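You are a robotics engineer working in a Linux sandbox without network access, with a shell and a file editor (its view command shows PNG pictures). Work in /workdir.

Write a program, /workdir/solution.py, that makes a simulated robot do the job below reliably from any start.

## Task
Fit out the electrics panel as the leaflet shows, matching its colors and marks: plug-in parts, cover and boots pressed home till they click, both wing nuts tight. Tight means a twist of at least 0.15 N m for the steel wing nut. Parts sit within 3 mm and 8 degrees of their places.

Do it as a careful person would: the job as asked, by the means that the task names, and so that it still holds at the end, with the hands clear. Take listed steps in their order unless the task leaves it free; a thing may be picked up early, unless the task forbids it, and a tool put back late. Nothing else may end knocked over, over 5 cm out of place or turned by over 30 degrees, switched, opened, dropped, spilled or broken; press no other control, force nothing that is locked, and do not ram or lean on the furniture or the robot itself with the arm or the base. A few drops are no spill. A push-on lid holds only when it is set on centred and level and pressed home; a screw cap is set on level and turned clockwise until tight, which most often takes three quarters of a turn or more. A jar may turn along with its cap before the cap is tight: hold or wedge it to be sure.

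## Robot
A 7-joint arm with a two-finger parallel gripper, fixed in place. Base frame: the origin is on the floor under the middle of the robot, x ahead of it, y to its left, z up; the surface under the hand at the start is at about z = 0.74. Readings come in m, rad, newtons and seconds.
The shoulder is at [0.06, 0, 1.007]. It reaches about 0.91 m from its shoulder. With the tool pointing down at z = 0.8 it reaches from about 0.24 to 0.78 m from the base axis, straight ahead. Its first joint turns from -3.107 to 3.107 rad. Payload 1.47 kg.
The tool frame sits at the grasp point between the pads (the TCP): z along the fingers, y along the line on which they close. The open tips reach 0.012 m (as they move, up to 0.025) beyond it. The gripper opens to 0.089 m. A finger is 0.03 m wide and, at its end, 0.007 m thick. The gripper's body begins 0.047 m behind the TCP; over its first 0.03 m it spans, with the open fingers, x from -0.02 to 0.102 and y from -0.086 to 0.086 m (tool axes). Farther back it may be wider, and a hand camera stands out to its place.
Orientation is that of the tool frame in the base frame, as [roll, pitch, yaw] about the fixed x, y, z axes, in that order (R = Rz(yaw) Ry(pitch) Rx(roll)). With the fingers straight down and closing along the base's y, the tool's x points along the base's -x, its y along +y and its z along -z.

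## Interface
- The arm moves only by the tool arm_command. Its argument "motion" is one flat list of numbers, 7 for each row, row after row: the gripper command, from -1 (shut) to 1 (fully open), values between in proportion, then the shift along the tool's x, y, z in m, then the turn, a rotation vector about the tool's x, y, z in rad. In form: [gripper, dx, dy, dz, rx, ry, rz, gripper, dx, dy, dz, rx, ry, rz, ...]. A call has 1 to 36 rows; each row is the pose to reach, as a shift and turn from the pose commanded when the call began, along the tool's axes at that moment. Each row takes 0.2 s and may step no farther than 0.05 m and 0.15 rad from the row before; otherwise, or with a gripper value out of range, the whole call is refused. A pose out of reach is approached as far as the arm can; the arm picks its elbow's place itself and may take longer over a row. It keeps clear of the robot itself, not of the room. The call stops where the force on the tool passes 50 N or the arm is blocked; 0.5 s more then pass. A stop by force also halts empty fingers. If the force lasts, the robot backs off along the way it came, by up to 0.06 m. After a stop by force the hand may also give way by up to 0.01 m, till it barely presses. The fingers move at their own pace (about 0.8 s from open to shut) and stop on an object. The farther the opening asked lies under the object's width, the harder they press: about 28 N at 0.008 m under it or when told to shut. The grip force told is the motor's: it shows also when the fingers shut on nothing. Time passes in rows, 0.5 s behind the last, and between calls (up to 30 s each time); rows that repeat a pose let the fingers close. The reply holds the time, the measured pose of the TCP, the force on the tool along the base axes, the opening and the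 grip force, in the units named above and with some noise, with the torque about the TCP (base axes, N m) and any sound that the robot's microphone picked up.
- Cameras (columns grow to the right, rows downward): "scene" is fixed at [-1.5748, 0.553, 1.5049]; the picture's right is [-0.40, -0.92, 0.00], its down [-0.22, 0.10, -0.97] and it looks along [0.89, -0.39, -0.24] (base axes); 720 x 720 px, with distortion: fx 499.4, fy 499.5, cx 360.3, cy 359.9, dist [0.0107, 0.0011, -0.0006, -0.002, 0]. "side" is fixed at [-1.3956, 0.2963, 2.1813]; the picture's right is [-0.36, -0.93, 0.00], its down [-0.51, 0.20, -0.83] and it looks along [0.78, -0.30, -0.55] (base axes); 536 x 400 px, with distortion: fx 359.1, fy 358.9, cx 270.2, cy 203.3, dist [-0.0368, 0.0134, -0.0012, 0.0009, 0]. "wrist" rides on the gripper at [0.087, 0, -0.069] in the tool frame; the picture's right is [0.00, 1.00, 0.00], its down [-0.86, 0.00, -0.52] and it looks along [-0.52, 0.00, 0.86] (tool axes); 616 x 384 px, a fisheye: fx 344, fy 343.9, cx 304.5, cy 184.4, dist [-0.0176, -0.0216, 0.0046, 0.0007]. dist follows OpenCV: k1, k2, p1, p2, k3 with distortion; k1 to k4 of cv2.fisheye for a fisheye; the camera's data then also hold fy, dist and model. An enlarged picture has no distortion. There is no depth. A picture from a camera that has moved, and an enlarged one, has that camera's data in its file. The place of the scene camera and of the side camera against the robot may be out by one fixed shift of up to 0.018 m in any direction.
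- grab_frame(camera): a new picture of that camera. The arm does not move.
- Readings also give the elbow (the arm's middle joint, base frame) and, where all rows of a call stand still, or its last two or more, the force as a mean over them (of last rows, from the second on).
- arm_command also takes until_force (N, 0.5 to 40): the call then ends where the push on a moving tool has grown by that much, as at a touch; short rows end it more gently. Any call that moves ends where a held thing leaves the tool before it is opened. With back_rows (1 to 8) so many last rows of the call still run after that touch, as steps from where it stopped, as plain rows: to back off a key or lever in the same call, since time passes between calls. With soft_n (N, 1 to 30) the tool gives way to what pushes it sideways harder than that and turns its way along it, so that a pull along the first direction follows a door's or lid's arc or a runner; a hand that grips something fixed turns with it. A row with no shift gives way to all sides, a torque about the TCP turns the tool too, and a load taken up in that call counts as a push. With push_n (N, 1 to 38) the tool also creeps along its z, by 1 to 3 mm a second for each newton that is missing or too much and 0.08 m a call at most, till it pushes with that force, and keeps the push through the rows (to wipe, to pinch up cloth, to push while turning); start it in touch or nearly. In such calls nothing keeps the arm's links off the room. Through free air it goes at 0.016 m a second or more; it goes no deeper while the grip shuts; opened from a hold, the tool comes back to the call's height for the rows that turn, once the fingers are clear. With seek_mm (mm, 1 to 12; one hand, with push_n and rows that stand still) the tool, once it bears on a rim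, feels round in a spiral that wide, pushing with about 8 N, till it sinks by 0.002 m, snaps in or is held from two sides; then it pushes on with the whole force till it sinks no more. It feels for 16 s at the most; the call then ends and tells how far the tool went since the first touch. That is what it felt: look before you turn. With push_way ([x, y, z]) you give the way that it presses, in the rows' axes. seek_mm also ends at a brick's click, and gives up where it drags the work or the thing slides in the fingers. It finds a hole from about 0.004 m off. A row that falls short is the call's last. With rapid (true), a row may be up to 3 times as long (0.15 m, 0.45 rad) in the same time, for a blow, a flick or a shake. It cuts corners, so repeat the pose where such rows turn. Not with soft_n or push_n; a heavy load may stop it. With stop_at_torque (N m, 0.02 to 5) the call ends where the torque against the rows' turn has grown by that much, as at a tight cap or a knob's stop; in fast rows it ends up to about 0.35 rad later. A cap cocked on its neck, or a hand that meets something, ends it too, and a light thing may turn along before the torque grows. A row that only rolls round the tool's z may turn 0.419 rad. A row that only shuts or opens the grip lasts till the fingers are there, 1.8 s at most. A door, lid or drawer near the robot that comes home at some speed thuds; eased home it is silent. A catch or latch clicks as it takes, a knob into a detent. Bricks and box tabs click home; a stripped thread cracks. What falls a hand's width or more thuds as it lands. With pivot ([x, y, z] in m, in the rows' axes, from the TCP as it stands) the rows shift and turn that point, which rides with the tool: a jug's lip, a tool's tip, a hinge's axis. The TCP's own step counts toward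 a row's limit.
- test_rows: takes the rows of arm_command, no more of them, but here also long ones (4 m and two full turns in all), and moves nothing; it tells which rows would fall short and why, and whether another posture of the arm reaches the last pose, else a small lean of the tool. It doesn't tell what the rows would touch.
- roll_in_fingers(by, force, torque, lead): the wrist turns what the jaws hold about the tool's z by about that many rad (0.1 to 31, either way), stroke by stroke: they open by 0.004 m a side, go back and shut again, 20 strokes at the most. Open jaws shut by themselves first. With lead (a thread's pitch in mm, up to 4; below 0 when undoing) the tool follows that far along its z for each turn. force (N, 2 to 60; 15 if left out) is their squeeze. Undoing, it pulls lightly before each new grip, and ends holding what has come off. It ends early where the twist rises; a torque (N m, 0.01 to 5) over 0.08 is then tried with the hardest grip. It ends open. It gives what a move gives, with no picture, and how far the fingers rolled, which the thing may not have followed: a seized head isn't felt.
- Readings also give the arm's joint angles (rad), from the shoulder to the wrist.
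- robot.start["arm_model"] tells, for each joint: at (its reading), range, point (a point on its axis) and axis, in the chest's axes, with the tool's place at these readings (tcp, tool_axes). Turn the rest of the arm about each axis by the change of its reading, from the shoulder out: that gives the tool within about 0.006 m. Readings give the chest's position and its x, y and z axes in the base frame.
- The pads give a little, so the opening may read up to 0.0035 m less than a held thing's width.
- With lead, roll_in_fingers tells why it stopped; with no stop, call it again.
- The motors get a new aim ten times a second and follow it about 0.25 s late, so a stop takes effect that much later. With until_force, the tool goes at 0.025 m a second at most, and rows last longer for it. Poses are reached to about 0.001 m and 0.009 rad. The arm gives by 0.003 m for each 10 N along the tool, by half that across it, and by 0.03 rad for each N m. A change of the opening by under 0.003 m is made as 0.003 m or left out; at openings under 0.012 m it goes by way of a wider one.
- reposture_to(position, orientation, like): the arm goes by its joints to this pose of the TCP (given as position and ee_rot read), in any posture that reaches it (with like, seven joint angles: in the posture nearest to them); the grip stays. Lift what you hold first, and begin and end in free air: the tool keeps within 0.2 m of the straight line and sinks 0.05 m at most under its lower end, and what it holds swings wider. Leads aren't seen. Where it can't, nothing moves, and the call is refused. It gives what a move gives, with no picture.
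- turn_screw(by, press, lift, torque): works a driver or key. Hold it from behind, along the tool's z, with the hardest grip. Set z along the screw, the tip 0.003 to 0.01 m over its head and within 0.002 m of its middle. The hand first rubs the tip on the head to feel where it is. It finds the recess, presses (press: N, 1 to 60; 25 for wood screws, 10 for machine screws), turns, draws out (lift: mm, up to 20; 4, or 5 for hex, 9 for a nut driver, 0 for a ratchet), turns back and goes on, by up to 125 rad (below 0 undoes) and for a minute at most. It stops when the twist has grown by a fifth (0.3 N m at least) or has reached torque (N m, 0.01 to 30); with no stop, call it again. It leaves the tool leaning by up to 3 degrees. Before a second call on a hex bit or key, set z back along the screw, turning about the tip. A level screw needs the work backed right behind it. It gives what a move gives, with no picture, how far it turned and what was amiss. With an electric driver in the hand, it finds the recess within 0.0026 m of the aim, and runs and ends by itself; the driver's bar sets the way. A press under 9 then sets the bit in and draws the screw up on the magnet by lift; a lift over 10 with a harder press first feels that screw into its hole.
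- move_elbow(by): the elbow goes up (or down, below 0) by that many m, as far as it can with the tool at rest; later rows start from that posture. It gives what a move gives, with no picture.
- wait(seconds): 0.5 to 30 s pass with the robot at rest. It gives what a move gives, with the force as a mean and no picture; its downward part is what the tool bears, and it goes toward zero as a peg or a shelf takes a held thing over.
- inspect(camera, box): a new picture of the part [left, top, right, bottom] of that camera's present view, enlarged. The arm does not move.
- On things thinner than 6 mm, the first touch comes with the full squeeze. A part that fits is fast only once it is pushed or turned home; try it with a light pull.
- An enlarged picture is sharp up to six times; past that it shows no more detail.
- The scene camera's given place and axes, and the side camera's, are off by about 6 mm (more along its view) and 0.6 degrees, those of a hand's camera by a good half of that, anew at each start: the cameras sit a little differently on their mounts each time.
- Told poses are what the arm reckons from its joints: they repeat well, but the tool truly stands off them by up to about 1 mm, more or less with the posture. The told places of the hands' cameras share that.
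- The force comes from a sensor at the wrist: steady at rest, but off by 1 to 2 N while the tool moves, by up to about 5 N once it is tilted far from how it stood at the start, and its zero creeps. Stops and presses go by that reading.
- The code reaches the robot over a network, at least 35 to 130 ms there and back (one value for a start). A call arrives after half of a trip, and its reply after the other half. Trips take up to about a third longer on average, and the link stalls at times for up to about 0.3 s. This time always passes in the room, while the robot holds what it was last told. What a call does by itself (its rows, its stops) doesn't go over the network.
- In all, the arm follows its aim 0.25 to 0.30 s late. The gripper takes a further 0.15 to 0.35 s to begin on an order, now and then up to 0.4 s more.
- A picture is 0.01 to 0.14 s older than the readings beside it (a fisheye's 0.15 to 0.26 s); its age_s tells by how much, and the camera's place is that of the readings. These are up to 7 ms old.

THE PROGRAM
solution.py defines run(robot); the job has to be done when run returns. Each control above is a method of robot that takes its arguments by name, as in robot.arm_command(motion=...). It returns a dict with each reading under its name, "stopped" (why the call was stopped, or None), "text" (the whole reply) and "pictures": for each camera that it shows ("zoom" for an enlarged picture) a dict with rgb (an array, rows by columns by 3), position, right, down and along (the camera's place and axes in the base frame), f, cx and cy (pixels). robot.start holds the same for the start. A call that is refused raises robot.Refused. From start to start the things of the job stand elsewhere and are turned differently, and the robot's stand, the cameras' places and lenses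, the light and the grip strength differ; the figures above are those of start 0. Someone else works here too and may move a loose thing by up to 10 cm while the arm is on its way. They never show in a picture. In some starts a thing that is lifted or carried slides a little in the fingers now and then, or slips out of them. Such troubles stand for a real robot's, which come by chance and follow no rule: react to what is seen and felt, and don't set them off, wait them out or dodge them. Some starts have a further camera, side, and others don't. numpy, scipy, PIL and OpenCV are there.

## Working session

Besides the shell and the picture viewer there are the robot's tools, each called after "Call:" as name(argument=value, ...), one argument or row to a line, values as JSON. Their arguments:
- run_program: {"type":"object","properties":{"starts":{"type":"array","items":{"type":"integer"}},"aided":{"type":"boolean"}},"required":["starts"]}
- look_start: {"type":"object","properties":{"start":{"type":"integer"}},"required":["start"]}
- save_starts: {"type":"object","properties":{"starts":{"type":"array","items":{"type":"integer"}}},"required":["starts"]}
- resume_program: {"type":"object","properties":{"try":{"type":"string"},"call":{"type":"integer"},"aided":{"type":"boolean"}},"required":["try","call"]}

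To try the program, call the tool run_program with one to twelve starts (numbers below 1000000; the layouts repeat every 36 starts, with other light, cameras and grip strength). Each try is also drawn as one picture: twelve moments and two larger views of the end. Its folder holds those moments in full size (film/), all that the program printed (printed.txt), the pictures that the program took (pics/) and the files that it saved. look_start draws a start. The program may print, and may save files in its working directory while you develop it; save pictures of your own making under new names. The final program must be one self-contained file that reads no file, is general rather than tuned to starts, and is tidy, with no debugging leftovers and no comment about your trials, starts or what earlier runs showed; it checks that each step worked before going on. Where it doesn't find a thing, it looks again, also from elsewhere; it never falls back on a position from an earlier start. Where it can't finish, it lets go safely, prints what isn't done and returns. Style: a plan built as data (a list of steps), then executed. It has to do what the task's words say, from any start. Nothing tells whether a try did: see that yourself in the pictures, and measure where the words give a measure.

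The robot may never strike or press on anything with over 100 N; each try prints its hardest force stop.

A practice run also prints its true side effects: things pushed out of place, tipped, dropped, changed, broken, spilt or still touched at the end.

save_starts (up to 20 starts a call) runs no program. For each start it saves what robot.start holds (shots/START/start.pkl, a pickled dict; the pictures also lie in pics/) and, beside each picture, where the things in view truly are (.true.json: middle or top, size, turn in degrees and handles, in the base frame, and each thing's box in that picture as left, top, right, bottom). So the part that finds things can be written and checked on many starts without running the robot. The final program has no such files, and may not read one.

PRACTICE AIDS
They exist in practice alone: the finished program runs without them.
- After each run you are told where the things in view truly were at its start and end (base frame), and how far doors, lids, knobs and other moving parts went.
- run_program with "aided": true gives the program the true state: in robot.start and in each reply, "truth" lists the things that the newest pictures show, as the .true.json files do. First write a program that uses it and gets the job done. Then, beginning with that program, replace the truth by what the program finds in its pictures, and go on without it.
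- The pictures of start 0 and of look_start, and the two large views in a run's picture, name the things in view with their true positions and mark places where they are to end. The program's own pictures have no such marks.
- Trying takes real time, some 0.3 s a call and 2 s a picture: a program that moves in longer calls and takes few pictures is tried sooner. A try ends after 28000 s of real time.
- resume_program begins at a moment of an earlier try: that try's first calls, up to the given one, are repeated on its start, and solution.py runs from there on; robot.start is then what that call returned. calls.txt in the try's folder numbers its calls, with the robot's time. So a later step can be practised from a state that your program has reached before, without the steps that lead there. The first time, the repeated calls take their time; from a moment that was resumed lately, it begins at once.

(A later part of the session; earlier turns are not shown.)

```bash
cd /workdir; cat src/65_wrench.py src/70_plan.py; cat xr.py; cat mk.py; cat dev.py; cat lg.sh sum.sh tr.py
```

```text
PITCH, WRIST_END = 1 / (2 * np.pi), 2.6
NUT_HOLD = frame(X, -Z, (0, 0, 11 + fingertip(2.9)))


class Wrench:
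    """Turns a wing nut that the fingers hold by its wings."""

    def __init__(self, hands):
        self.hands, self.arm = hands, hands.arm

    def wound_back(self, poses, hold):
        """That pose of the nut at which the wrist has most room to go clockwise."""
        postures = [self.arm.chain.solve(T @ hold) for T in poses]
        return poses[np.argmin([np.inf if q is None else q[6] for q in postures])]

    def grasp(self, nut):
        """Takes hold of a nut that is on its rod."""
        arm, hands = self.arm, self.hands
        goal = self.wound_back(nut.kind.twins(nut.pose), NUT_HOLD) @ NUT_HOLD
        arm.grip(16)
        arm.travel(raised(goal, HOVER), hands.bench.obstacles())
        arm.line(raised(goal, 12))
        if arm.touch(goal, 6, step=4) > 2.5:
            raise Trouble('something is in the way of the fingers at the wing nut')
        arm.grip(0)
        hands.load, hands.width, hands.seating = nut, nut.kind.firm, inverse(NUT_HOLD)
        hands.feel()

    def room(self):
        """How far the wrist may still turn, after a new grip if it is near its end."""
        arm, hands = self.arm, self.hands
        if arm.joints[6] > WRIST_END - 0.8:
            axis = ((arm.aim + arm.pose) / 2 @ hands.seating)[:2, 3]
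            arm.grip(46)
            arm.line(frame(arm.aim[:3, 0], -Z, np.r_[axis, (arm.aim @ hands.seating)[2, 3]] + NUT_HOLD[:3, 3]))
            hands.seating = inverse(NUT_HOLD)
            if not arm.twist(-np.pi, 0, 0.35, 0.4):
                raise Trouble('the open fingers have caught on something')
            arm.grip(0)
            hands.feel()
        return WRIST_END - arm.joints[6]

    def start(self):
        """Turns the nut that rests on its rod until a light pull shows that the thread has taken it."""
        arm = self.arm
        start, angle = raised(arm.aim, -1.5), WRIST_END - arm.joints[6]
        for _ in range(3):
            arm.rest()
            zero = arm.force[2]
            arm.line(start)
            if not arm.twist(angle, PITCH * angle, 0.25, 0.25):
                raise Trouble('the wing nut binds on its rod')
            arm.line(raised(arm.aim, 3.2), rest=3)
            self.hands.feel()
            if arm.force[2] - zero < -2:
                return arm.line(raised(arm.aim, -1.7))
            arm.line(raised(arm.aim, 3))
            arm.twist(-angle, 0, 0.3, 0.25)
        raise Trouble('the wing nut does not take its thread')

    def run_down(self, height):
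        """Spins the nut down its rod to a height."""
        angle = ((self.arm.aim @ self.hands.seating)[2, 3] - height) / PITCH
        while angle > 0.1:
            stroke = min(angle, self.room())
            if not self.arm.twist(stroke, PITCH * stroke, 0.26, 0.25):
                return
            angle -= stroke

    def tighten(self, torque):
        """Turns the nut slowly until, at rest, it bears this twist."""
        arm = self.arm
        for _ in range(16):
            stroke = self.room()
            arm.rest()
            if arm.torque[2] < torque / 2 and arm.twist(stroke, PITCH * stroke, 0.07, torque / 2):
                continue
            for _ in range(8):
                arm.line(arm.aim @ spin(0.05 * Z), rest=2)
                if arm.torque[2] > torque:
                    return
        raise Trouble('the wing nut does not come tight')


# ---------------------------------------------------------------- the job

# A part's seat is given in the frame of what it goes on. It meets that `depth` above home, has surely
# entered below `inside`, and is let go no higher than `proud`.
Fit = collections.namedtuple('Fit', 'part on seat depth inside proud finish')
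# A nut is turned until it bears the torque, then undone by an angle.
Tighten = collections.namedtuple('Tighten', 'part on seat torque undo')

FUSES = ('green', 'red', 'yellow', 'beige', 'blue', 'white')
FAR_ROD, NEAR_ROD = (70, 95, 103), (-70, 95, 103)
PLAN = [
    Fit('ignition unit', 'panel', (58, -59, DECK), 8, 7.5, 3, 'press'),
    *[Fit('relay', 'panel', (-6, 11 - 45 * k, DECK), 11, 9, 4, 'press') for k in range(3)],
    Fit('flasher', 'panel', (-6, -124, DECK), 11, 9, 4, 'press'),
    *[Fit(f'{colour} fuse', 'panel', (-62, -12 - 19 * k, DECK), 6.6, 8, 0, 'push') for k, colour in enumerate(FUSES)],
    Fit('cover', 'panel', (-62, -59.5, 17), 21, 7, 1, 'press'),
    Fit('pad', 'panel', (0, 95, 6), 15.5, 10, 7, 'set'),
    Fit('battery', 'panel', (0, 95, 12), 9.5, 4, -1, 'set'),
    Fit('bar', 'panel', (0, 95, 97), 14, 4, 0, 'set'),
    # One nut alone would tip the bar, so both are run down first and then tightened in turn.
    Fit('wing nut', 'panel', FAR_ROD, 8, 7.2, 0, 'screw'),
    Fit('wing nut', 'panel', NEAR_ROD, 8, 7.2, 0, 'screw'),
    Tighten('wing nut', 'panel', NEAR_ROD, 0.3, 1.5),
    *[Tighten('wing nut', 'panel', rod, 0.35, 0) for rod in (FAR_ROD, NEAR_ROD, FAR_ROD)],
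    Fit('red boot', 'battery', (38, -18.8, 85), 8, 9, 0, 'push'),
    Fit('black boot', 'battery', (-38, -18.8, 85), 8, 9, 0, 'push'),
]
SEARCH_ORDER = ['pad', 'rack', 'battery', 'bar', 'ignition unit', 'rest', 'cover', 'flasher', 'cradle', *['relay'] * 3,
                'red boot', 'black boot', *[f'{colour} fuse' for colour in FUSES], *['wing nut'] * 2]
TRIES, HOPS = 8, 6


class Job:
    def __init__(self, robot):
        self.arm = Arm(robot)
        self.bench = Bench(self.arm)
        self.planner = Planner(self.bench)
        self.hands = Hands(self.bench, self.planner)
        self.wrench = Wrench(self.hands)

    def persist(self, action, *arguments):
        """Does something, beginning anew with an empty hand each time it goes wrong."""
        for _ in range(TRIES):
            try:
                return action(*arguments)
            except Trouble as trouble:
                print(f'trying again: {trouble}')
                self.hands.recover()
        raise Trouble(f'it went wrong {TRIES} times')

    def prepare(self):
        self.bench.find_panel()
        self.bench.calibrate()
        self.bench.survey([Thing(name) for name in SEARCH_ORDER])

    def seat(self, step):
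        return self.bench.named(step.on).pose @ shift(step.seat)

    def height(self, thing, step):
        """How high a part stands in its seat, or infinity if it is not in it."""
        offset = inverse(self.seat(step)) @ thing.pose
        turned = 0 if step.finish == 'screw' else min(np.linalg.norm(rotvec(T)) for T in thing.kind.twins(offset))
        square = np.hypot(*offset[:2, 3]) < 2.6 and offset[2, 2] > np.cos(8 * DEG) and turned < 9 * DEG
        return offset[2, 3] if square else np.inf

    def fetch(self, thing, step):
        """Gets a part into the hand, with a grip that serves to fit it; gives the seat that goes with this grip."""
        bench, planner, hands = self.bench, self.planner, self.hands
        for _ in range(HOPS):
            goals = planner.seats(thing, raised(self.seat(step), step.proud), bench.named(step.on))
            move = planner.next_move(thing, goals)
            hands.take(thing, move)
            if move.spot in goals:
                return raised(move.spot.pose, -step.proud)
            hands.lay(move.spot)
            bench.locate(thing)
        raise Trouble(f'the {thing.name} does not come into the right grip')

    def insert(self, thing, step):
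        """Leads a part into its seat and keeps hold of it; gives the seat as seen from there."""
        seat = self.fetch(thing, step)
        if step.finish == 'screw':
            seat = self.wrench.wound_back([seat @ spin(k * 15 * DEG * Z) for k in range(24)], inverse(self.hands.seating))
        return self.hands.enter(seat, self.bench.named(step.on), step.depth, step.inside, step.proud, 8)

    def fit(self, thing, step):
        bench, hands, arm = self.bench, self.hands, self.arm
        if thing.fixed:
            return
        if thing.name.endswith('fuse'):
            bench.locate(bench.named('rack'))
        bench.locate(thing)
        seat, arm.sounds = self.seat(step), []
        if self.height(thing, step) > (2.5 if step.finish == 'set' else min(step.inside, step.depth)):
            seat = self.insert(thing, step)
        elif step.finish == 'screw':
            self.wrench.grasp(thing)
        if step.finish == 'screw':
            self.wrench.start()
            thing.fixed = True
            self.wrench.run_down(seat[2, 3] + 1.2)
            return hands.release(RELEASE)
        if hands.load and step.finish == 'push':
            arm.push(arm.pose[2, 3] - 3.5, MOST_PUSH)
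        if hands.load:
            hands.release(RELEASE)
        thing.pose = seat
        if step.finish == 'set':
            home = bench.examine(thing) > SURE and abs(self.height(thing, step)) < 2.5
        else:
            home = arm.clicked() or hands.press(thing, seat)
        if not home:
            raise Trouble(f'the {thing.name} is not home')
        thing.fixed = True

    def tighten(self, step):
        nut = min((thing for thing in self.bench.known() if thing.name == step.part),
                  key=lambda thing: apart(thing.pose, self.seat(step))[0])
        self.wrench.grasp(nut)
        self.wrench.tighten(step.torque)
        if step.undo:
            self.arm.twist(-step.undo, -PITCH * step.undo, 0.2, 2.0)
        self.hands.release(RELEASE)

    def do(self, step):
        if isinstance(step, Tighten):
            return self.persist(self.tighten, step)
        thing = next(thing for thing in self.bench.things if thing.name == step.part and not thing.fixed)
        self.persist(self.fit, thing, step)
# dev harness: logging, overlays, snapshots
import pickle,time,base64,traceback
np.set_printoptions(precision=2,suppress=True,linewidth=200)
class Dev:
    calls=0; views=[]; n=0; job=None; t0=0; lines=[]; keep=False
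def log(*a):
    with open('log.txt','a') as f: f.write(' '.join(map(str,a))+'\n')
def show(T): return 'p%s r%s'%(T[:3,3].round(1),(Rotation.from_matrix(T[:3,:3]).as_euler('xyz')/DEG).round(1))
def local(T):
    P=Dev.job.bench.panel.pose
    return T if P is None else inverse(P)@T
def desc(T): return 'L%d%s'%(round(np.arccos(np.clip(-T[2,2],-1,1))/DEG),'u' if T[2,0]>0.02 else 'd' if T[2,0]<-0.02 else '')+(' R%d'%(np.arcsin(T[2,1])/DEG) if abs(T[2,1])>0.05 else '')
class Proxy:
    def __init__(s,robot,start): s.r=robot; s.Refused=robot.Refused; s.start=start
    def __getattr__(s,n):
        def f(**k):
            try: o=getattr(s.r,n)(**k)
            except s.Refused as e:
                log('   REFUSED',n,e); raise
            Dev.calls+=1
            if n=='inspect': Dev.truth=o.get('truth')
            if n!='inspect' and (n!='wait' or 'heard' in o['text']) and Dev.job:
                p=carry(local(np.eye(4)),np.array(o['position'])*1000); kk={a:b for a,b in k.items() if a not in('motion','position','orientation','like')}
                snd=' '.join(l for l in o['text'].split('\n') if l.startswith('heard'))
                log('   #%d t%.0f %s%s %s p%s F%s M%s g%.1f %s %s'%(Dev.calls,o['t'],n[:3],len(k.get('motion',()))//7 or '',kk or '',p.round(1),np.round(o['ft_force'],1),np.round(o['torque'],2),o['finger_gap']*1000,str(o['stopped'] or '').replace('the force on the tool changed by as much as was asked','FORCE').split('; the commanded')[0][:140],snd))
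                with open('text.txt','a') as g: g.write('# %d %s\n'%(Dev.calls,o['text']))
            return o
        return f
_rating=rating
def rating(kind,T,views,others=(),play=0.8):
    m=_rating(kind,T,views,others,play)
    for v in views:
        fits=v.__dict__.setdefault('fits',{})
        if m>=fits.get(id(kind),(-1,))[0]: fits[id(kind)]=(m,kind,T,others)
    return m
_view=Bench.view
def view(self,points,margin):
    v=_view(self,points,margin); v.no=Dev.calls; v.tool=self.arm.pose; v.gap=self.arm.gap; Dev.views.append(v); return v
Bench.view=view
def flush():
    names={id(k):n for n,k in KINDS.items()}
    for v in Dev.views:
        im=np.ascontiguousarray(v.rgb.astype(np.uint8)[:,:,::-1]); tx=[]
        for m,kind,T,others in getattr(v,'fits',{}).values():
            p,px,n,o=v.edges(kind.shape,T,others); tx.append('%s %.2f'%(names[id(kind)][:9],m))
            for q,k in zip(px,o): cv2.circle(im,tuple(np.round(q*8).astype(int)),8,(255,0,255) if k else (0,255,0),-1,cv2.LINE_AA,3)
        im=im[::-1,::-1].copy(); cv2.putText(im,'; '.join(tx[:3]),(3,im.shape[0]-8),0,0.6,(0,255,255),2)
        cv2.imwrite('v%04d.jpg'%v.no,im,[cv2.IMWRITE_JPEG_QUALITY,90])
        pickle.dump(dict(rgb=v.rgb.astype(np.uint8),position=v.told[:3,3]/1000,right=v.told[:3,0],down=v.told[:3,1],along=v.told[:3,2],f=v.focal,cx=v.centre[0],cy=v.centre[1],tool=v.tool,gap=v.gap,fits=[(m,names[id(k)],T) for m,k,T,o in getattr(v,'fits',{}).values()]),open('v%04d.pkl'%v.no,'wb'))
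    Dev.views=[]
def brief(x):
    if isinstance(x,Thing): return x.name+(' '+show(local(x.pose)) if x.pose is not None else '')
    if isinstance(x,Move): return 'move %.1f w%.0f -> %s %s'%(x.cost,x.width,desc(x.spot.pose@x.hold),show(local(x.spot.pose))) if x.spot else 'NO MOVE'
    if isinstance(x,np.ndarray) and x.shape==(4,4): return show(local(x))
    if isinstance(x,(Fit,Tighten)): return x.part
    if isinstance(x,Spot): return 'spot'
    if isinstance(x,tuple): return '('+', '.join(map(brief,x))+')'
    if isinstance(x,list): return '[%d]'%len(x)
    if isinstance(x,(float,np.floating)): return '%.2f'%x
    return str(x)[:60]
NAMES={'battery pad':'pad','small battery':'battery','hold-down bar':'bar','steel wing nut':'wing nut','red terminal boot':'red boot','black terminal boot':'black boot','fuse cover':'cover','pad rest':'rest','unit rest':'cradle','fuse strip':'rack'}
def true(thing,T):
    m=carry(T,thing.shape.middle); c=[t for t in getattr(Dev,'truth',None) or () if NAMES.get(t['name'],t['name'])==thing.name]
    if not c: return ''
    t=min(c,key=lambda t:np.linalg.norm(np.array(t['centre'])*1000-m)); return 'TRUE%s tilt%s'%((np.array(t['centre'])*1000-m).round(1),t['tilt'])
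def trace(cls,names):
    for n in names.split():
        if not hasattr(cls,n): continue
        def w(self,*a,_f=getattr(cls,n),_n=n,**k):
            before=[x.name if isinstance(x,Thing) else '' for x in a[:1]]; h=Dev.job.hands; s0=h.seating; t=time.process_time()
            try: o=_f(self,*a,**k)
            except Trouble as e:
                log(_n,'TROUBLE',e); raise
            ex=''
            if _n=='examine': ex=show(local(a[0].pose))
            if _n=='take': ex='pick '+desc(Dev.job.arm.pose)
            if _n=='bring': c=a[0]; ex='in-hand change '+show(shift(carry(h.seating,h.load.shape.middle)-carry(s0,h.load.shape.middle))@spin(rotvec(h.seating@inverse(s0))))
            if _n=='bring': ex+=' kept %.2f slid %.2f '%(h.merits[0]/1.4,h.merits[1:].max())+true(h.load,Dev.job.arm.pose@h.seating)
            if _n=='examine': ex+=' '+true(a[0],a[0].pose)
            log('%s(%s) -> %s %s cpu%.1f'%(_n,', '.join(before),brief(o),ex,time.process_time()-t))
            if _n in('take','bring'): snapshot(_n)
            return o
        setattr(cls,n,w)
trace(Bench,'examine search'); trace(Planner,'next_move'); trace(Hands,'take bring lower press recover'); trace(Wrench,'start tighten')
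def snapshot(tag=''):
    j=Dev.job; a=j.arm; h=j.hands; flush()
    st={k:v for k,v in a.robot.start.items() if k!='pictures' and k!='truth'}
    st['pictures']={'wrist':dict(a.lens,rgb=None)}
    pickle.dump(dict(start=st,mount=a.mount,opening=a.opening,aim=a.aim,tint=j.bench.tint,things=[(t.name,t.pose,t.fixed) for t in j.bench.things],calls=Dev.calls,
        hands=(j.bench.things.index(h.load) if h.load else None,h.seating,h.width),posture=h.posture),open('state%d.pkl'%Dev.calls,'wb'))
    if tag not in('take','bring'): log('=== snapshot',Dev.calls,tag,'t %.0f real %.0f'%(a.reply['t'],time.time()-Dev.t0))
def begin(robot):
    Dev.t0=time.time()
    if not STATE:
        Dev.job=Job(Proxy(robot,robot.start)); return Dev.job
    S=pickle.loads(base64.b64decode(STATE)); S['start']['pictures']['wrist']['rgb']=np.zeros((384,616,3),np.uint8)
    j=Dev.job=Job(Proxy(robot,S['start'])); a=j.arm; b=j.bench; Dev.calls=S['calls']
    a.read(robot.start); a.aim=S.get('aim',a.pose); a.mount,a.opening,b.tint=S['mount'],S['opening'],S['tint']
    b.things=[]
    for n,T,f in S['things']:
        t=Thing(n,T); t.fixed=t.handled=f; b.things.append(t)
    b.panel=b.things[0]; k,j.hands.seating,j.hands.width=S['hands']; j.hands.load=None if k is None else b.things[k]; j.hands.posture=S.get('posture')
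    return j
def run(robot):
    j=begin(robot)
    try: script(j)
    except Exception: log(traceback.format_exc())
    try: snapshot('end')
    except Exception: log(traceback.format_exc())
TRIES=4
def steps(j,ks):
    for k in ks:
        try: j.do(PLAN[k])
        except Trouble as e: log('STEP FAILED',k,PLAN[k].part,e); print('FAILED',k,PLAN[k].part)
        snapshot('after step %d %s'%(k,PLAN[k].part))
def whole(j):
    j.persist(j.prepare); snapshot('prepared')
    for t in j.bench.things: log('   ',brief(t))
    steps(j,range(len(PLAN)))
def print(*a): log('PRINT',*a)
# mk.py "script body" [state.pkl]
import glob,sys,base64,textwrap
s=''.join(open(f).read() for f in sorted(glob.glob('/workdir/src/[0-9]*.py')))
st=base64.b64encode(open(sys.argv[2],'rb').read()).decode() if len(sys.argv)>2 else ''
body=open(sys.argv[1]).read() if sys.argv[1].endswith('.py') else sys.argv[1]
s+='\n\nSTATE=%r\n'%st+open('/workdir/xr.py').read()+'def script(j):\n    a,b,h=j.arm,j.bench,j.hands\n'+textwrap.indent(body,'    ')+'\n'
open('/workdir/solution.py','w').write(s); compile(s,'solution.py','exec')
import glob,pickle,sys,time
for _f in sorted(glob.glob('/workdir/src/[0-9]*.py')): exec(compile(open(_f).read(),_f,'exec'))
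np.set_printoptions(precision=2,suppress=True,linewidth=160)
def load(f): return pickle.load(open(f,'rb'))
def overlay(v,items,others=(),gain=1):
    im=np.ascontiguousarray((255*(v.rgb/255)**(1/gain)).astype(np.uint8)[:,:,::-1])
    for shape,T in items:
        p,px,n,o=v.edges(shape,T,others)
        for q,k in zip(px,o): cv2.circle(im,tuple(np.round(q*8).astype(int)),9,(255,0,255) if k else (0,255,0),-1,cv2.LINE_AA,3)
    return im
def sheet(ims,cols,out='/workdir/m.png',sc=1,rot=False):
    ims=[cv2.resize(i[::-1,::-1] if rot else i,None,fx=sc,fy=sc,interpolation=cv2.INTER_AREA) for i in ims]
    H=max(i.shape[0] for i in ims); W=max(i.shape[1] for i in ims)
    M=np.zeros((-(-len(ims)//cols)*H,cols*W,3),np.uint8)
    for k,i in enumerate(ims): M[k//cols*H:k//cols*H+i.shape[0],k%cols*W:k%cols*W+i.shape[1]]=i
    cv2.imwrite(out,M)
def show(T): return 'p=%s r=%s'%(T[:3,3].round(2),(Rotation.from_matrix(T[:3,:3]).as_euler('xyz')/DEG).round(2))
def refine_dims(build,D,free,groups,reaches=(3,2,1,0.6,0.4,0.3,0.3),slack=(1,1,1,.5,.5,.5),others=()):
    """groups: list of [views,T]; returns dims"""
    D=dict(D); nd=len(free); ng=len(groups)
    drift=np.zeros(nd+6*ng)
    prior=np.diag(np.r_[[1/2.**2]*nd,np.tile(1/(np.array(slack)*[1,1,1,DEG,DEG,DEG])**2,ng)])
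    for reach in reaches:
        S=build(**D); Sp=[build(**{**D,k:D[k]+1e-4}) for k in free]; B=[]
        for g,(views,T) in enumerate(groups):
            mid=carry(T,S.middle)
            for v in views:
                p,r,o,w=match_edges(v,S,T,reach,others)
                if not len(p): continue
                J=np.zeros((len(p),nd+6*ng))
                for k,s in enumerate(Sp):
                    q=v.edges(s,T,others)[0]
                    if len(q)==len(p): J[:,k]=((q-p)*r).sum(1)/1e-4
                J[:,nd+6*g:nd+6*g+6]=np.hstack([r,np.cross(p-mid,r)]); B.append((J,o,w))
        J,o,w=joined(B); st=robust_step(J,o,w,reach,prior,drift); drift+=st
        for k,n in enumerate(free): D[n]+=st[k]
        for g in range(ng):
            s=st[nd+6*g:nd+6*g+6]; T=groups[g][1]; mid=carry(T,S.middle); groups[g][1]=shift(mid+s[:3])@spin(s[3:])@shift(-mid)@T
    print({k:round(float(D[k]),2) for k in free},'rms %.3f'%np.sqrt(np.average(np.minimum((o-J@st)**2,.09),weights=w)))
    return D
NAMES={'battery pad':'pad','small battery':'battery','hold-down bar':'bar','steel wing nut':'wing nut','red terminal boot':'red boot','black terminal boot':'black boot','fuse cover':'cover','pad rest':'rest','unit rest':'cradle','fuse strip':'rack'}
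ALL=['pad','rack','battery','bar','ignition unit','rest','cover','flasher','cradle']+['relay']*3+['red boot','black boot']+[c+' fuse' for c in('green','red','yellow','beige','blue','white')]+['wing nut']*2
def survey(run):
    D=load(run+'/survey.pkl'); st=int(run.split('start')[1])%36
    a=Arm(type('R',(),dict(start=load(f'/workdir/shots/{st}/start.pkl')))); b=Bench(a); b.panel.pose=D['panel']; a.mount=D['mount']
    V=[View(P,D['mount'],[(hand_shape(round(P['gap'])),P['tool'])]) for P in D['log']]
    b.tint=np.median([v.tint for v in V[7:17]],0); b.tints=[v.tint for v in V]
    for v in V: v.tint=b.tint
    from tr import truth
    tr={}
    for t in D['truth']+truth(st): tr[(NAMES.get(t['name'],t['name']),tuple(t['centre']))]=t
    return D,b,V,tr
def state(f):
    S=load(f); S['start']['pictures']['wrist']['rgb']=np.zeros((384,616,3),np.uint8)
    j=Job(type('R',(),dict(start=S['start']))); a,b=j.arm,j.bench; a.mount,a.opening,b.tint=S['mount'],S['opening'],S['tint']
    b.things=[]
    for n,T,fx in S['things']:
        t=Thing(n,T); t.fixed=fx; b.things.append(t)
    b.panel=b.things[0]; k,j.hands.seating,j.hands.width=S['hands']; j.hands.load=None if k is None else b.things[k]
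    return j
def loadview(f,j):
    P=load(f); v=View(P,j.arm.mount,[(hand_shape(round(P['gap'])),P['tool'])],j.bench.tint); v.fits=P['fits']; v.tool=P['tool']; return v
#!/bin/bash
# lg.sh run [from-regex]: compact log
sed -n "/${2:-.}/,\$p" /workdir/runs/$1*/log.txt | grep -v -E '^   #[0-9]+ t[0-9]+ (rep|arm[0-9]+)  p.* g[0-9.]+  $' | grep -v -E '^(  File|    [a-z~^ ]|Traceback|$)' | sed -E 's/ +/ /g; s/\[ /[/g; s/; the comm[a-z ]*pose?//; s/stopped in row/row/' | cut -c1-${3:-230}
#!/bin/bash
# sum.sh RUN : troubles and ends of each start
for d in /workdir/runs/$1_*; do echo "## $(basename $d) $(grep 'snapshot.* end' $d/log.txt | cut -c13-)"; awk '/^=== snapshot/{for(i=1;i<=NF;i++) if($i=="step") st=$(i+1)+1; n=$3} /^PRINT trying|STEP FAILED|Error|passed its limit|thud|crack/{sub(/PRINT trying again: /,""); if($0~/^   #/){print "  s" st+0, $1, ($0~/limit/?"FORCE STOP":"") , substr($0,index($0,"heard")>0?index($0,"heard"):length($0))} else print "  s" st+0 " (from " n "): " substr($0,1,120)}' $d/log.txt; done
import json,glob,sys
def truth(i):
    out=[]
    for f in glob.glob(f'/workdir/shots/{i}/pics/*.true.json'):
        for t in json.load(open(f))['things']:
            if not any(o['name']==t['name'] and o['centre']==t['centre'] for o in out): out.append(t)
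    return out
if __name__=='__main__':
    for i in map(int,sys.argv[1:]):
        print('start',i)
        for t in truth(i): print('  ',{k:v for k,v in t.items() if k!='box'})
```

```bash
cd /workdir; ls runs | tail -12; ./lg.sh 043_start9 . 200 | grep -v REFUSED | head -120
```

```text
042_start0
042_start2
042_start3
042_start5
042_start7
042_start9
043_start0
043_start2
043_start3
043_start5
043_start7
043_start9
=== snapshot 54 prepared t 101 real 665
examine(ignition unit) -> 0.32 p[151.1 -296.5 7.2] r[2.2 -5.3 -88.9] cpu0.4
examine(ignition unit) -> 0.49 p[146.3 -293.7 2.3] r[0.2 0. 92.2] cpu0.4
search(ignition unit) -> True cpu2.5
next_move(ignition unit) -> move 0.1 w78 -> L0 p[58. -59. 29.] r[0. 0. 0.] cpu0.2
 #79 t205 arm6 {'until_force': 6} p[148.5 -294. 18.8] F[-0.4 0.2 0. ] M[-0.04 -0.06 -0.01] g87.5 
take(ignition unit) -> None pick L0 cpu0.2
 #82 t210 arm2 p[149.1 -295.1 59.1] F[-0.2 0.3 0. ] M[-0.04 -0.04 -0.02] g68.5 row 1: the held thing left the tool 
bring TROUBLE the ignition unit is not in the fingers
PRINT trying again: the ignition unit is not in the fingers
 #89 t226 arm17 {'until_force': 4} p[-140.3 319.1 21.5] F[-0.5 0.3 0.9] M[-0.06 -0.06 0. ] g68.5 row 12: FORCE 
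recover() -> None cpu0.1
examine(ignition unit) -> 0.00 p[-140.1 320.1 4.3] r[0.7 -0.2 -89. ] cpu0.4
search(ignition unit) -> False cpu1.0
examine(ignition unit) -> 0.51 p[158.9 -295.2 3.7] r[-1.8 -18.3 -82.7] cpu0.4
next_move(ignition unit) -> move 0.4 w78 -> L10d p[58. -59. 29.] r[0. 0. 0.] cpu0.0
 #150 t331 arm6 {'until_force': 6} p[157.9 -291. 22.3] F[-0.5 0.1 0.1] M[-0.01 -0.07 0.01] g87.5 
take TROUBLE the ignition unit is not in the fingers
PRINT trying again: the ignition unit is not in the fingers
 #153 t335 arm3 p[158.7 -290.6 58.7] F[-0.1 0.1 0.2] M[0. -0.02 0. ] g68.5 row 1: the held thing left the tool 
 #158 t347 arm18 {'until_force': 4} p[-140. 321.8 24.4] F[-0.8 0. 0.7] M[-0.04 -0.08 0.01] g68.5 row 12: FORCE 
recover() -> None cpu0.1
examine(ignition unit) -> 0.00 p[-140.4 318.9 5.7] r[1.8 18.3 97.7] cpu0.4
search(ignition unit) -> False cpu1.0
examine(ignition unit) -> 0.40 p[150.1 -336.3 -0.2] r[0.2 16.9 -107.7] cpu0.5
PRINT trying again: the ignition unit is nowhere to be seen
recover() -> None cpu0.0
examine(ignition unit) -> 0.00 p[-140.4 319. 5.4] r[2.2 18. 98.4] cpu0.5
search(ignition unit) -> False cpu1.1
examine(ignition unit) -> 0.40 p[151.4 -336.9 -1.1] r[0.1 -16.7 72.1] cpu0.5
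examine(ignition unit) -> 0.26 p[5.4 -63.5 34.8] r[0.1 18.2 -179.8] cpu0.5
PRINT trying again: the ignition unit is nowhere to be seen
recover() -> None cpu0.0
STEP FAILED 0 ignition unit it went wrong 4 times
PRINT FAILED 0 ignition unit
=== snapshot 271 after step 0 ignition unit t 543 real 1024
examine(relay) -> 0.38 p[-159.7 -123.5 0.9] r[1.6 1.9 -166.6] TRUE[-5.5 0.2 6.2] tilt90 cpu0.6
examine(relay) -> 0.61 p[-175.1 -126.7 13.9] r[-90.2 0.9 -75.5] TRUE[2.9 1.8 0.2] tilt90 cpu0.5
search(relay) -> True cpu10.9
next_move(relay) -> move 2.7 w28 -> L70u p[-6. 11. 30.] r[0. 0. 0.] cpu0.1
 #299 t604 arm6 {'until_force': 6} p[-153.7 -121. 32.6] F[-0.1 0.2 -0.6] M[-0.04 0. 0.01] g37.5 
take(relay) -> None pick L20d cpu0.2
bring() -> p[-5.9 11.2 26. ] r[-0. 0. -0.1] in-hand change p[1.5 0.3 4.8] r[0. -0.8 0.1] kept 0.26 slid 0.52 TRUE[-0.4 -2.2 -0.1] tilt1 cpu1.1
 #309 t621 arm5 {'until_force': 8} p[-5.4 -13.9 58.2] F[0.2 0.1 0.1] M[0. 0.03 0.03] g28.0 row 4: FORCE 
lower() -> 12.01 cpu0.0
 #312 t624 arm5 {'until_force': 8} p[-6.1 -14. 58.4] F[0.2 0.3 0.9] M[-0.08 0.03 0.03] g28.0 row 4: FORCE 
lower() -> 12.21 cpu0.0
 #315 t628 arm5 {'until_force': 8} p[-5.4 -11.6 58.5] F[0.3 0. 0.6] M[-0.02 0.03 0.03] g28.0 row 4: FORCE 
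lower() -> 12.31 cpu0.0
 #318 t632 arm5 {'until_force': 8} p[-4.2 -13.6 58.5] F[0.4 0.1 0.1] M[-0.04 0.04 0.06] g28.0 row 4: FORCE 
lower() -> 12.31 cpu0.0
 #321 t636 arm5 {'until_force': 8} p[-8.1 -13.5 58.3] F[-0.1 -0.2 1.2] M[-0.02 0.05 0.03] g28.0 row 3: FORCE 
lower() -> 12.11 cpu0.0
 #324 t639 arm5 {'until_force': 8} p[-5. -14.2 58.4] F[0.4 0.1 0.2] M[0. 0.04 0.06] g28.0 row 4: FORCE 
lower() -> 12.21 cpu0.0
 #327 t643 arm5 {'until_force': 8} p[-6.7 -10.5 58.4] F[0.1 0. 0.5] M[-0.02 0.04 0.04] g28.0 row 4: FORCE 
lower() -> 12.21 cpu0.0
 #330 t647 arm5 {'until_force': 8} p[-6.8 -15.5 58.4] F[0.3 0. 0.4] M[-0.03 0.04 0.04] g28.0 row 4: FORCE 
lower() -> 12.21 cpu0.0
 #333 t650 arm5 {'until_force': 8} p[-5.7 -10.2 58.3] F[0.1 0. 0.8] M[-0.02 0.04 0.04] g28.0 row 4: FORCE 
lower() -> 12.11 cpu0.0
PRINT trying again: the relay does not go in
 #339 t664 arm21 {'until_force': 4} p[-116.1 325.4 38.4] F[-0.4 0.3 -0.1] M[-0.1 -0.07 0.02] g28.0 row 11: FORCE 
recover() -> None cpu0.1
examine(relay) -> 0.49 p[-135.7 320.8 15.9] r[-13. -87.7 -155.8] TRUE[-1.4 -0.2 0.1] tilt90 cpu0.5
next_move(relay) -> move 2.6 w28 -> L20d p[-6. 11. 30.] r[0. 0. 0.] cpu0.0
 #354 t686 arm6 {'until_force': 6} p[-113.6 327.7 28. ] F[0.9 0.4 -0.7] M[-0.07 0.1 0.01] g36.7 
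take(relay) -> None pick L67u cpu0.2
bring() -> p[-6.2 12.9 26. ] r[-0. -0. 0.1] in-hand change p[-1.9 0. -2.4] r[-0. -13.7 0. ] kept 0.25 slid 0.47 TRUE[0.6 0.4 -1.1] tilt3 cpu1.0
 #364 t704 arm5 {'until_force': 8} p[2.8 12.8 65.7] F[0. 0.3 -0.5] M[-0.05 -0.03 -0.01] g28.0 row 3: FORCE 
lower() -> 13.54 cpu0.0
 #367 t707 arm5 {'until_force': 8} p[2.7 12.8 65.6] F[-0.3 0.3 -0.8] M[-0.05 -0.04 0. ] g28.0 row 3: FORCE 
lower() -> 13.44 cpu0.0
 #370 t711 arm5 {'until_force': 8} p[0.5 12.8 65.8] F[0. 0.5 -0.3] M[-0.07 -0.02 0. ] g28.0 row 3: FORCE 
lower() -> 13.64 cpu0.0
 #373 t714 arm5 {'until_force': 8} p[1.8 13.6 65.6] F[-0.4 0.4 0. ] M[-0.07 -0.08 0. ] g28.0 row 3: FORCE 
lower() -> 13.44 cpu0.0
 #376 t718 arm5 {'until_force': 8} p[1.9 11.8 65.6] F[-0.3 0.5 -0.2] M[-0.05 -0.07 -0.01] g28.0 row 3: FORCE 
lower() -> 13.44 cpu0.0
 #379 t722 arm5 {'until_force': 8} p[4.4 13.7 65.6] F[-0.4 0.2 -0.6] M[-0.02 -0.08 0. ] g28.0 row 4: FORCE 
lower() -> 13.44 cpu0.0
 #382 t726 arm5 {'until_force': 8} p[0.3 12.1 65.4] F[-0.2 0.4 -0.2] M[-0.04 -0.06 0. ] g28.0 row 3: FORCE 
lower() -> 13.24 cpu0.0
 #385 t730 arm5 {'until_force': 8} p[4.4 12. 65.5] F[-0.9 0.4 0.2] M[-0.06 -0.08 -0.01] g28.0 row 3: FORCE 
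lower() -> 13.34 cpu0.0
 #388 t734 arm5 {'until_force': 8} p[-0.7 13.1 65.4] F[-0.2 0.5 -0.3] M[-0.06 -0.07 0. ] g28.0 row 4: FORCE 
lower() -> 13.24 cpu0.0
PRINT trying again: the relay does not go in
 #394 t747 arm18 {'until_force': 4} p[-114.8 325.5 28.1] F[0.4 0.5 -0.5] M[-0.09 0.11 0.03] g28.0 row 11: FORCE 
recover() -> None cpu0.1
examine(relay) -> 0.49 p[-136.7 319.2 16. ] r[0.2 -88.5 -166.9] TRUE[-1.3 1.1 0.1] tilt90 cpu0.5
next_move(relay) -> move 2.8 w28 -> L30d p[-6. 11. 30.] r[0. 0. 0.] cpu0.0
 #410 t773 arm6 {'until_force': 6} p[-112.2 327.4 31.2] F[0.8 0.7 -0.7] M[-0.09 0.11 0.05] g36.7 
take(relay) -> None pick L58u cpu0.2
bring() -> p[-6.7 12.8 26. ] r[-0. 0. 0.2] in-hand change p[-0.8 0.1 -0.8] r[-0. 0. 0.] kept 0.37 slid 0.38 TRUE[0.4 -0.2 0.7] tilt2 cpu1.1
 #420 t790 arm5 {'until_force': 8} p[8.4 11.9 64.4] F[-0.1 0.6 -0.3] M[-0.1 0.09 0.04] g28.0 row 5: FORCE 
lower() -> 10.80 cpu0.0
 #423 t794 arm5 {'until_force': 8} p[8.7 14. 64.4] F[0. 0.4 0.6] M[-0.06 0.14 0.03] g28.0 row 5: FORCE 
lower() -> 10.80 cpu0.0
 #426 t797 arm5 {'until_force': 8} p[7.4 13.6 64.3] F[0.1 0.4 -0.2] M[-0.07 0.06 0.03] g28.0 row 4: FORCE 
lower() -> 10.70 cpu0.0
 #429 t801 arm5 {'until_force': 8} p[8. 13.8 64.5] F[-0.3 0.3 0. ] M[-0.08 0.01 0.03] g28.0 row 5: FORCE 
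lower() -> 10.90 cpu0.0
 #432 t805 arm5 {'until_force': 8} p[9.4 11.7 64.4] F[0.2 0.7 0.2] M[-0.1 0.05 0.04] g28.0 row 5: FORCE 
lower() -> 10.80 cpu0.0
 #435 t810 arm5 {'until_force': 8} p[10.8 12.8 64.3] F[0.3 0.1 -0.1] M[-0.05 0.11 0.02] g28.0 row 5: FORCE 
lower() -> 10.70 cpu0.0
 #438 t814 arm5 {'until_force': 8} p[6.7 12.2 64.5] F[0. 0.1 0. ] M[-0.04 0.04 0.01] g28.0 row 5: FORCE 
lower() -> 10.90 cpu0.0
 #441 t818 arm5 {'until_force': 8} p[10.5 11.3 64.1] F[0.4 0.2 -0.1] M[-0.07 0.07 0.02] g28.0 row 5: FORCE 
lower() -> 10.50 cpu0.0
 #444 t822 arm5 {'until_force': 8} p[6.5 13.9 64.4] F[-0.1 0.4 -0.3] M[-0.06 0.07 0.03] g28.0 row 4: FORCE 
lower() -> 10.80 cpu0.0
PRINT trying again: the relay does not go in
 #450 t836 arm18 {'until_force': 4} p[-109.9 327.1 31.4] F[0.6 0.4 -0.4] M[-0.08 0.05 0.05] g28.0 row 10: FORCE 
recover() -> None cpu0.1
examine(relay) -> 0.48 p[-134.4 320.4 15.9] r[-3.7 -88.5 -163.7] TRUE[-0.6 1. 0.2] tilt90 cpu0.5
next_move(relay) -> move 2.8 w28 -> L30d p[-6. 11. 30.] r[0. 0. 0.] cpu0.0
 #466 t863 arm6 {'until_force': 6} p[-109.7 328.4 31. ] F[0.5 0.8 -0.4] M[-0.09 0.05 0.07] g36.7 
take(relay) -> None pick L59u cpu0.2
```

```bash
cd /workdir; ./sum.sh 043 | head -120; python3 tr.py 9 | cut -c1-220
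```

```text
## 043_start0  1547 end t 2732 real 3447
  s5 (from 295): the green fuse is nowhere to be seen
  s7 (from 549): there is no way to grip the yellow fuse
  s7 (from 549): the camera cannot get there
  s7 (from 549): the camera cannot get there
  s7 (from 549): the camera cannot get there
  s7 (from 549): STEP FAILED 7 yellow fuse it went wrong 4 times
  s8 (from 565): the camera cannot get there
  s8 (from 565): there is no way to grip the beige fuse
  s11 (from 841): the cover does not go in
  s12 (from 931): there is no free way
  s14 (from 1012): there is no way to grip the bar
  s14 (from 1012): there is no way to grip the bar
  s14 (from 1012): there is no way to grip the bar
  s14 (from 1012): there is no way to grip the bar
  s14 (from 1012): STEP FAILED 14 bar it went wrong 4 times
  s16 (from 1138): the wing nut does not go in
  s16 (from 1138): the wing nut does not take its thread
## 043_start2 
## 043_start3 
## 043_start5 
## 043_start7 
## 043_start9  2431 end t 4024 real 4591
  s0 (from 54): the ignition unit is not in the fingers
  s0 (from 54): the ignition unit is not in the fingers
  s0 (from 54): the ignition unit is nowhere to be seen
  s0 (from 54): the ignition unit is nowhere to be seen
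  s0 (from 54): STEP FAILED 0 ignition unit it went wrong 4 times
  s1 (from 271): the relay does not go in
  s1 (from 271): the relay does not go in
  s1 (from 271): the relay does not go in
  s1 (from 271): the relay does not go in
  s1 (from 271): STEP FAILED 1 relay it went wrong 4 times
  s2 (from 508): the relay does not go in
  s2 (from 508): the relay does not go in
  s2 (from 508): the relay does not go in
  s2 (from 508): the relay does not go in
  s2 (from 508): STEP FAILED 2 relay it went wrong 4 times
  s3 (from 732): the relay is not where it was
  s3 (from 732): the relay is not where it was
  s3 (from 732): the relay does not go in
  s3 (from 732): the relay is not in the fingers
  s3 (from 732): STEP FAILED 3 relay it went wrong 4 times
  s4 (from 830): the flasher does not go in
  s4 (from 830): the flasher is not where it was
  s4 (from 830): something is in the way of the fingers at the flasher
  s4 (from 830): something is in the way of the fingers at the flasher
  s4 (from 830): STEP FAILED 4 flasher it went wrong 4 times
  s5 (from 925): the rack is not where it was
  s5 (from 925): the rack is not where it was
  s5 (from 925): there is no way to grip the green fuse
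  s5 (from 925): there is no way to grip the green fuse
  s5 (from 925): STEP FAILED 5 green fuse it went wrong 4 times
  s6 (from 1121): the red fuse is not where it was
  s6 (from 1121): the rack is not where it was
  s6 (from 1121): the red fuse is not where it was
  s6 (from 1121): the red fuse is not where it was
  s6 (from 1121): STEP FAILED 6 red fuse it went wrong 4 times
  s7 (from 1237): there is no way to grip the yellow fuse
  s7 (from 1237): there is no way to grip the yellow fuse
  s7 (from 1237): there is no way to grip the yellow fuse
  s7 (from 1237): there is no way to grip the yellow fuse
  s7 (from 1237): STEP FAILED 7 yellow fuse it went wrong 4 times
  s8 (from 1289): something is in the way of the fingers at the beige fuse
  s8 (from 1289): the beige fuse is not where it was
  s8 (from 1289): the beige fuse is not where it was
  s8 (from 1289): something is in the way of the fingers at the beige fuse
  s8 (from 1289): STEP FAILED 8 beige fuse it went wrong 4 times
  s9 (from 1357): the arm fell short (the held thing left the tool; the commanded pose is now the measured one)
  s9 (from 1357): the blue fuse does not go in
  s9 (from 1357): the blue fuse is nowhere to be seen
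  s9 (from 1357): the blue fuse is nowhere to be seen
  s9 (from 1357): STEP FAILED 9 blue fuse it went wrong 4 times
  s10 (from 1767): the rack is not where it was
  s10 (from 1767): there is no way to grip the white fuse
  s10 (from 1767): there is no way to grip the white fuse
  s10 (from 1767): there is no way to grip the white fuse
  s10 (from 1767): STEP FAILED 10 white fuse it went wrong 4 times
  s13 (from 1956): the battery is not in the fingers
  s13 (from 1956): the battery is not home
  s14 (from 2092): there is no way to grip the bar
  s14 (from 2092): there is no way to grip the bar
  s14 (from 2092): there is no way to grip the bar
  s14 (from 2092): there is no way to grip the bar
  s14 (from 2092): STEP FAILED 14 bar it went wrong 4 times
  s15 (from 2118): there is no way to grip the wing nut
  s15 (from 2118): there is no way to grip the wing nut
  s15 (from 2118): there is no way to grip the wing nut
  s15 (from 2118): there is no way to grip the wing nut
  s15 (from 2118): STEP FAILED 15 wing nut it went wrong 4 times
  s16 (from 2206): there is no way to grip the wing nut
  s16 (from 2206): there is no way to grip the wing nut
  s16 (from 2206): there is no way to grip the wing nut
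  s16 (from 2206): there is no way to grip the wing nut
  s16 (from 2206): STEP FAILED 16 wing nut it went wrong 4 times
  s17 #2257 FORCE STOP  
  s17 (from 2252): the arm fell short (stopped in row 5: the force on the tool passed its limit at 63 N (the readings are from after the st
  s17 #2261 FORCE STOP  
  s17 (from 2252): the arm fell short (stopped in row 5: the force on the tool passed its limit at 75 N (the readings are from after the st
  s17 #2265 FORCE STOP  
  s17 (from 2252): the arm fell short (stopped in row 5: the force on the tool passed its limit at 74 N (the readings are from after the st
  s17 #2269 FORCE STOP  
  s17 (from 2252): the arm fell short (stopped in row 5: the force on the tool passed its limit at 73 N (the readings are from after the st
  s17 (from 2252): STEP FAILED 17 wing nut it went wrong 4 times
  s18 #2274 FORCE STOP  
  s18 (from 2270): the arm fell short (stopped in row 5: the force on the tool passed its limit at 80 N (the readings are from after the st
  s18 #2278 FORCE STOP  
  s18 (from 2270): the arm fell short (stopped in row 3: the force on the tool passed its limit at 62 N (the readings are from after the st
  s18 #2282 FORCE STOP  
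  s18 (from 2270): the arm fell short (stopped in row 3: the force on the tool passed its limit at 63 N (the readings are from after the st
  s18 #2286 FORCE STOP  
  s18 (from 2270): the arm fell short (stopped in row 3: the force on the tool passed its limit at 69 N (the readings are from after the st
  s18 (from 2270): STEP FAILED 18 wing nut it went wrong 4 times
  s19 #2291 FORCE STOP  
  s19 (from 2287): the arm fell short (stopped in row 5: the force on the tool passed its limit at 75 N (the readings are from after the st
  s19 #2295 FORCE STOP  
  s19 (from 2287): the arm fell short (stopped in row 5: the force on the tool passed its limit at 63 N (the readings are from after the st
  s19 #2299 FORCE STOP  
  s19 (from 2287): the arm fell short (stopped in row 5: the force on the tool passed its limit at 81 N (the readings are from after the st
  s19 #2303 FORCE STOP  
start 9
   {'name': 'battery pad', 'centre': [0.501, 0.457, 0.758], 'size': [0.057, 0.111, 0.006], 'yaw': -97.0, 'tilt': 0, 'foot_top_z': [0.755, 0.761]}
   {'name': 'small battery', 'centre': [0.474, 0.231, 0.786], 'size': [0.058, 0.112, 0.093], 'yaw': -75.0, 'tilt': 0, 'foot_top_z': [0.74, 0.833]}
   {'name': 'hold-down bar', 'centre': [0.493, 0.391, 0.758], 'size': [0.018, 0.164, 0.006], 'yaw': -97.0, 'tilt': 0, 'foot_top_z': [0.755, 0.761]}
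   {'name': 'steel wing nut', 'centre': [0.263, 0.142, 0.746], 'size': [0.034, 0.013, 0.017], 'yaw': 33.0, 'tilt': 90, 'foot_top_z': [0.74, 0.753]}
   {'name': 'red terminal boot', 'centre': [0.598, 0.167, 0.747], 'size': [0.016, 0.016, 0.015], 'yaw': -125.0, 'tilt': 0, 'foot_top_z': [0.74, 0.755]}
   {'name': 'steel wing nut', 'centre': [0.322, 0.241, 0.746], 'size': [0.034, 0.013, 0.017], 'yaw': 179.0, 'tilt': 90, 'foot_top_z': [0.74, 0.753]}
   {'name': 'black terminal boot', 'centre': [0.362, 0.425, 0.747], 'size': [0.016, 0.016, 0.015], 'yaw': 83.0, 'tilt': 0, 'foot_top_z': [0.74, 0.755]}
   {'name': 'beige fuse', 'centre': [0.503, -0.321, 0.743], 'size': [0.005, 0.019, 0.019], 'yaw': 83.0, 'tilt': 90, 'foot_top_z': [0.74, 0.745]}
   {'name': 'red fuse', 'centre': [0.549, -0.392, 0.743], 'size': [0.005, 0.019, 0.019], 'yaw': 80.0, 'tilt': 90, 'foot_top_z': [0.74, 0.745]}
   {'name': 'blue fuse', 'centre': [0.377, -0.198, 0.743], 'size': [0.005, 0.019, 0.019], 'yaw': 110.0, 'tilt': 90, 'foot_top_z': [0.74, 0.745]}
   {'name': 'yellow fuse', 'centre': [0.254, 0.032, 0.743], 'size': [0.005, 0.019, 0.019], 'yaw': -129.0, 'tilt': 90, 'foot_top_z': [0.74, 0.745]}
   {'name': 'white fuse', 'centre': [0.639, -0.31, 0.743], 'size': [0.005, 0.019, 0.019], 'yaw': -140.0, 'tilt': 90, 'foot_top_z': [0.74, 0.745]}
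   {'name': 'green fuse', 'centre': [0.357, -0.329, 0.743], 'size': [0.005, 0.019, 0.019], 'yaw': -139.0, 'tilt': 90, 'foot_top_z': [0.74, 0.745]}
   {'name': 'relay', 'centre': [0.418, -0.299, 0.754], 'size': [0.028, 0.028, 0.036], 'yaw': -115.0, 'tilt': 90, 'foot_top_z': [0.74, 0.768]}
   {'name': 'relay', 'centre': [0.361, -0.444, 0.754], 'size': [0.028, 0.028, 0.036], 'yaw': -35.0, 'tilt': 90, 'foot_top_z': [0.74, 0.768]}
   {'name': 'relay', 'centre': [0.255, -0.108, 0.754], 'size': [0.028, 0.028, 0.036], 'yaw': -165.0, 'tilt': 90, 'foot_top_z': [0.74, 0.768]}
```

```bash
cd /workdir; grep -v '^   #' runs/043_start9/log.txt | head -60 | cut -c1-220; ls runs/043_start9/ | head -40; ls runs/043_start2; cat runs/043_start2/printed.txt | head
```

```text
   REFUSED reposture_to it found no way there; nothing moved
   REFUSED reposture_to it found no way there; nothing moved
   REFUSED reposture_to it found no way there; nothing moved
   REFUSED reposture_to it found no way there; nothing moved
   REFUSED reposture_to it found no way there; nothing moved
   REFUSED reposture_to it found no way there; nothing moved
   REFUSED reposture_to it found no way there; nothing moved
   REFUSED reposture_to it found no way there; nothing moved
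   REFUSED reposture_to it found no way there; nothing moved
=== snapshot 54 prepared t 101 real 665
    panel p[0. 0. 0.] r[0. 0. 0.]
    leaflet p[326.  28.   0.] r[ 0.  0. -3.]
    pad p[ 82.1 441.7  17.7] r[ 0.3  0.2 -7.6]
    rack p[-148.8 -287.3   -1.6] r[ 0.3  0.1 -0.1]
    battery p[ 54.9 215.1   2.6] r[ 0.3  0.  15.3]
    bar p[ 73.4 375.7  13.3] r[ -0.3  -0.2 172.5]
    ignition unit p[ 148.1 -297.9    6.2] r[ -0.5  -3.7 -87.8]
    rest p[ 79.2 421.2   3. ] r[ 0.2 -0.3 82.5]
    cover p[ 149.1 -123.8   -1.8] r[0.3 0.1 9.8]
    flasher p[  -1.8 -409.5   10.8] r[-91.3   0.1 -98.6]
    cradle p[  25.2 -237.7    2. ] r[ 0.3  0.1 -0.1]
    relay p[-158.9 -126.4    9. ] r[  4.5   2.4 105.4]
    relay p[  -5.1 -322.3   16.7] r[-91.5   0.8 -25.5]
    relay p[ -56.  -465.7    9.8] r[ 127.6  -89.4 -163. ]
    red boot p[179.  150.5  -0.3] r[-0.8 -0.7 -8.1]
    black boot p[-56.4 410.    1.2] r[-0.   0.1  3.7]
    green fuse p[ -64.3 -348.4    2.9] r[ 92.   -0.3 130.6]
    red fuse p[ 128.6 -408.1    0.4] r[91.3 -0.5 -7.9]
    yellow fuse p[-167.    11.9    2. ] r[ 89.9  -0.8 140.6]
    beige fuse p[  82.4 -336.3    2.6] r[92.5  1.  -9.4]
    blue fuse p[ -42.5 -213.2    2.4] r[91.1 -0.6 19.9]
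    white fuse p[ 215.3 -330.4    1. ] r[ 90.9  -0.4 130.5]
    wing nut p[-96.2 215.9   7.8] r[ 91.9  -1.2 178.9]
    wing nut p[-161.8  131.7    5.7] r[90.1  2.4 35.3]
examine(ignition unit) -> 0.32 p[ 151.1 -296.5    7.2] r[  2.2  -5.3 -88.9]  cpu0.4
examine(ignition unit) -> 0.49 p[ 146.3 -293.7    2.3] r[ 0.2  0.  92.2]  cpu0.4
search(ignition unit) -> True  cpu2.5
next_move(ignition unit) -> move 0.1 w78 -> L0 p[ 58. -59.  29.] r[0. 0. 0.]  cpu0.2
take(ignition unit) -> None pick L0 cpu0.2
bring TROUBLE the ignition unit is not in the fingers
PRINT trying again: the ignition unit is not in the fingers
recover() -> None  cpu0.1
examine(ignition unit) -> 0.00 p[-140.1  320.1    4.3] r[  0.7  -0.2 -89. ]  cpu0.4
search(ignition unit) -> False  cpu1.0
   REFUSED reposture_to it found no way there; nothing moved
   REFUSED reposture_to it found no way there; nothing moved
   REFUSED reposture_to it found no way there; nothing moved
   REFUSED reposture_to it found no way there; nothing moved
   REFUSED reposture_to it found no way there; nothing moved
   REFUSED reposture_to it found no way there; nothing moved
   REFUSED reposture_to it found no way there; nothing moved
   REFUSED reposture_to it found no way there; nothing moved
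   REFUSED reposture_to it found no way there; nothing moved
examine(ignition unit) -> 0.51 p[ 158.9 -295.2    3.7] r[ -1.8 -18.3 -82.7]  cpu0.4
next_move(ignition unit) -> move 0.4 w78 -> L10d p[ 58. -59.  29.] r[0. 0. 0.]  cpu0.0
take TROUBLE the ignition unit is not in the fingers
PRINT trying again: the ignition unit is not in the fingers
recover() -> None  cpu0.1
examine(ignition unit) -> 0.00 p[-140.4  318.9    5.7] r[ 1.8 18.3 97.7]  cpu0.4
search(ignition unit) -> False  cpu1.0
calls.txt
film
film.png
log.txt
pics
printed.txt
solution.py
state1019.pkl
state1023.pkl
state1052.pkl
state1121.pkl
state1157.pkl
state1161.pkl
state1178.pkl
state1237.pkl
state1289.pkl
state1357.pkl
state1376.pkl
state1453.pkl
state1457.pkl
state1474.pkl
state1480.pkl
state1546.pkl
state1550.pkl
state1579.pkl
state1586.pkl
state1767.pkl
state1787.pkl
state1791.pkl
state1808.pkl
state1877.pkl
state1891.pkl
state1895.pkl
state1913.pkl
state1927.pkl
state1933.pkl
state1956.pkl
state1971.pkl
state2063.pkl
state2069.pkl
log.txt
pics
printed.txt
solution.py
text.txt
```

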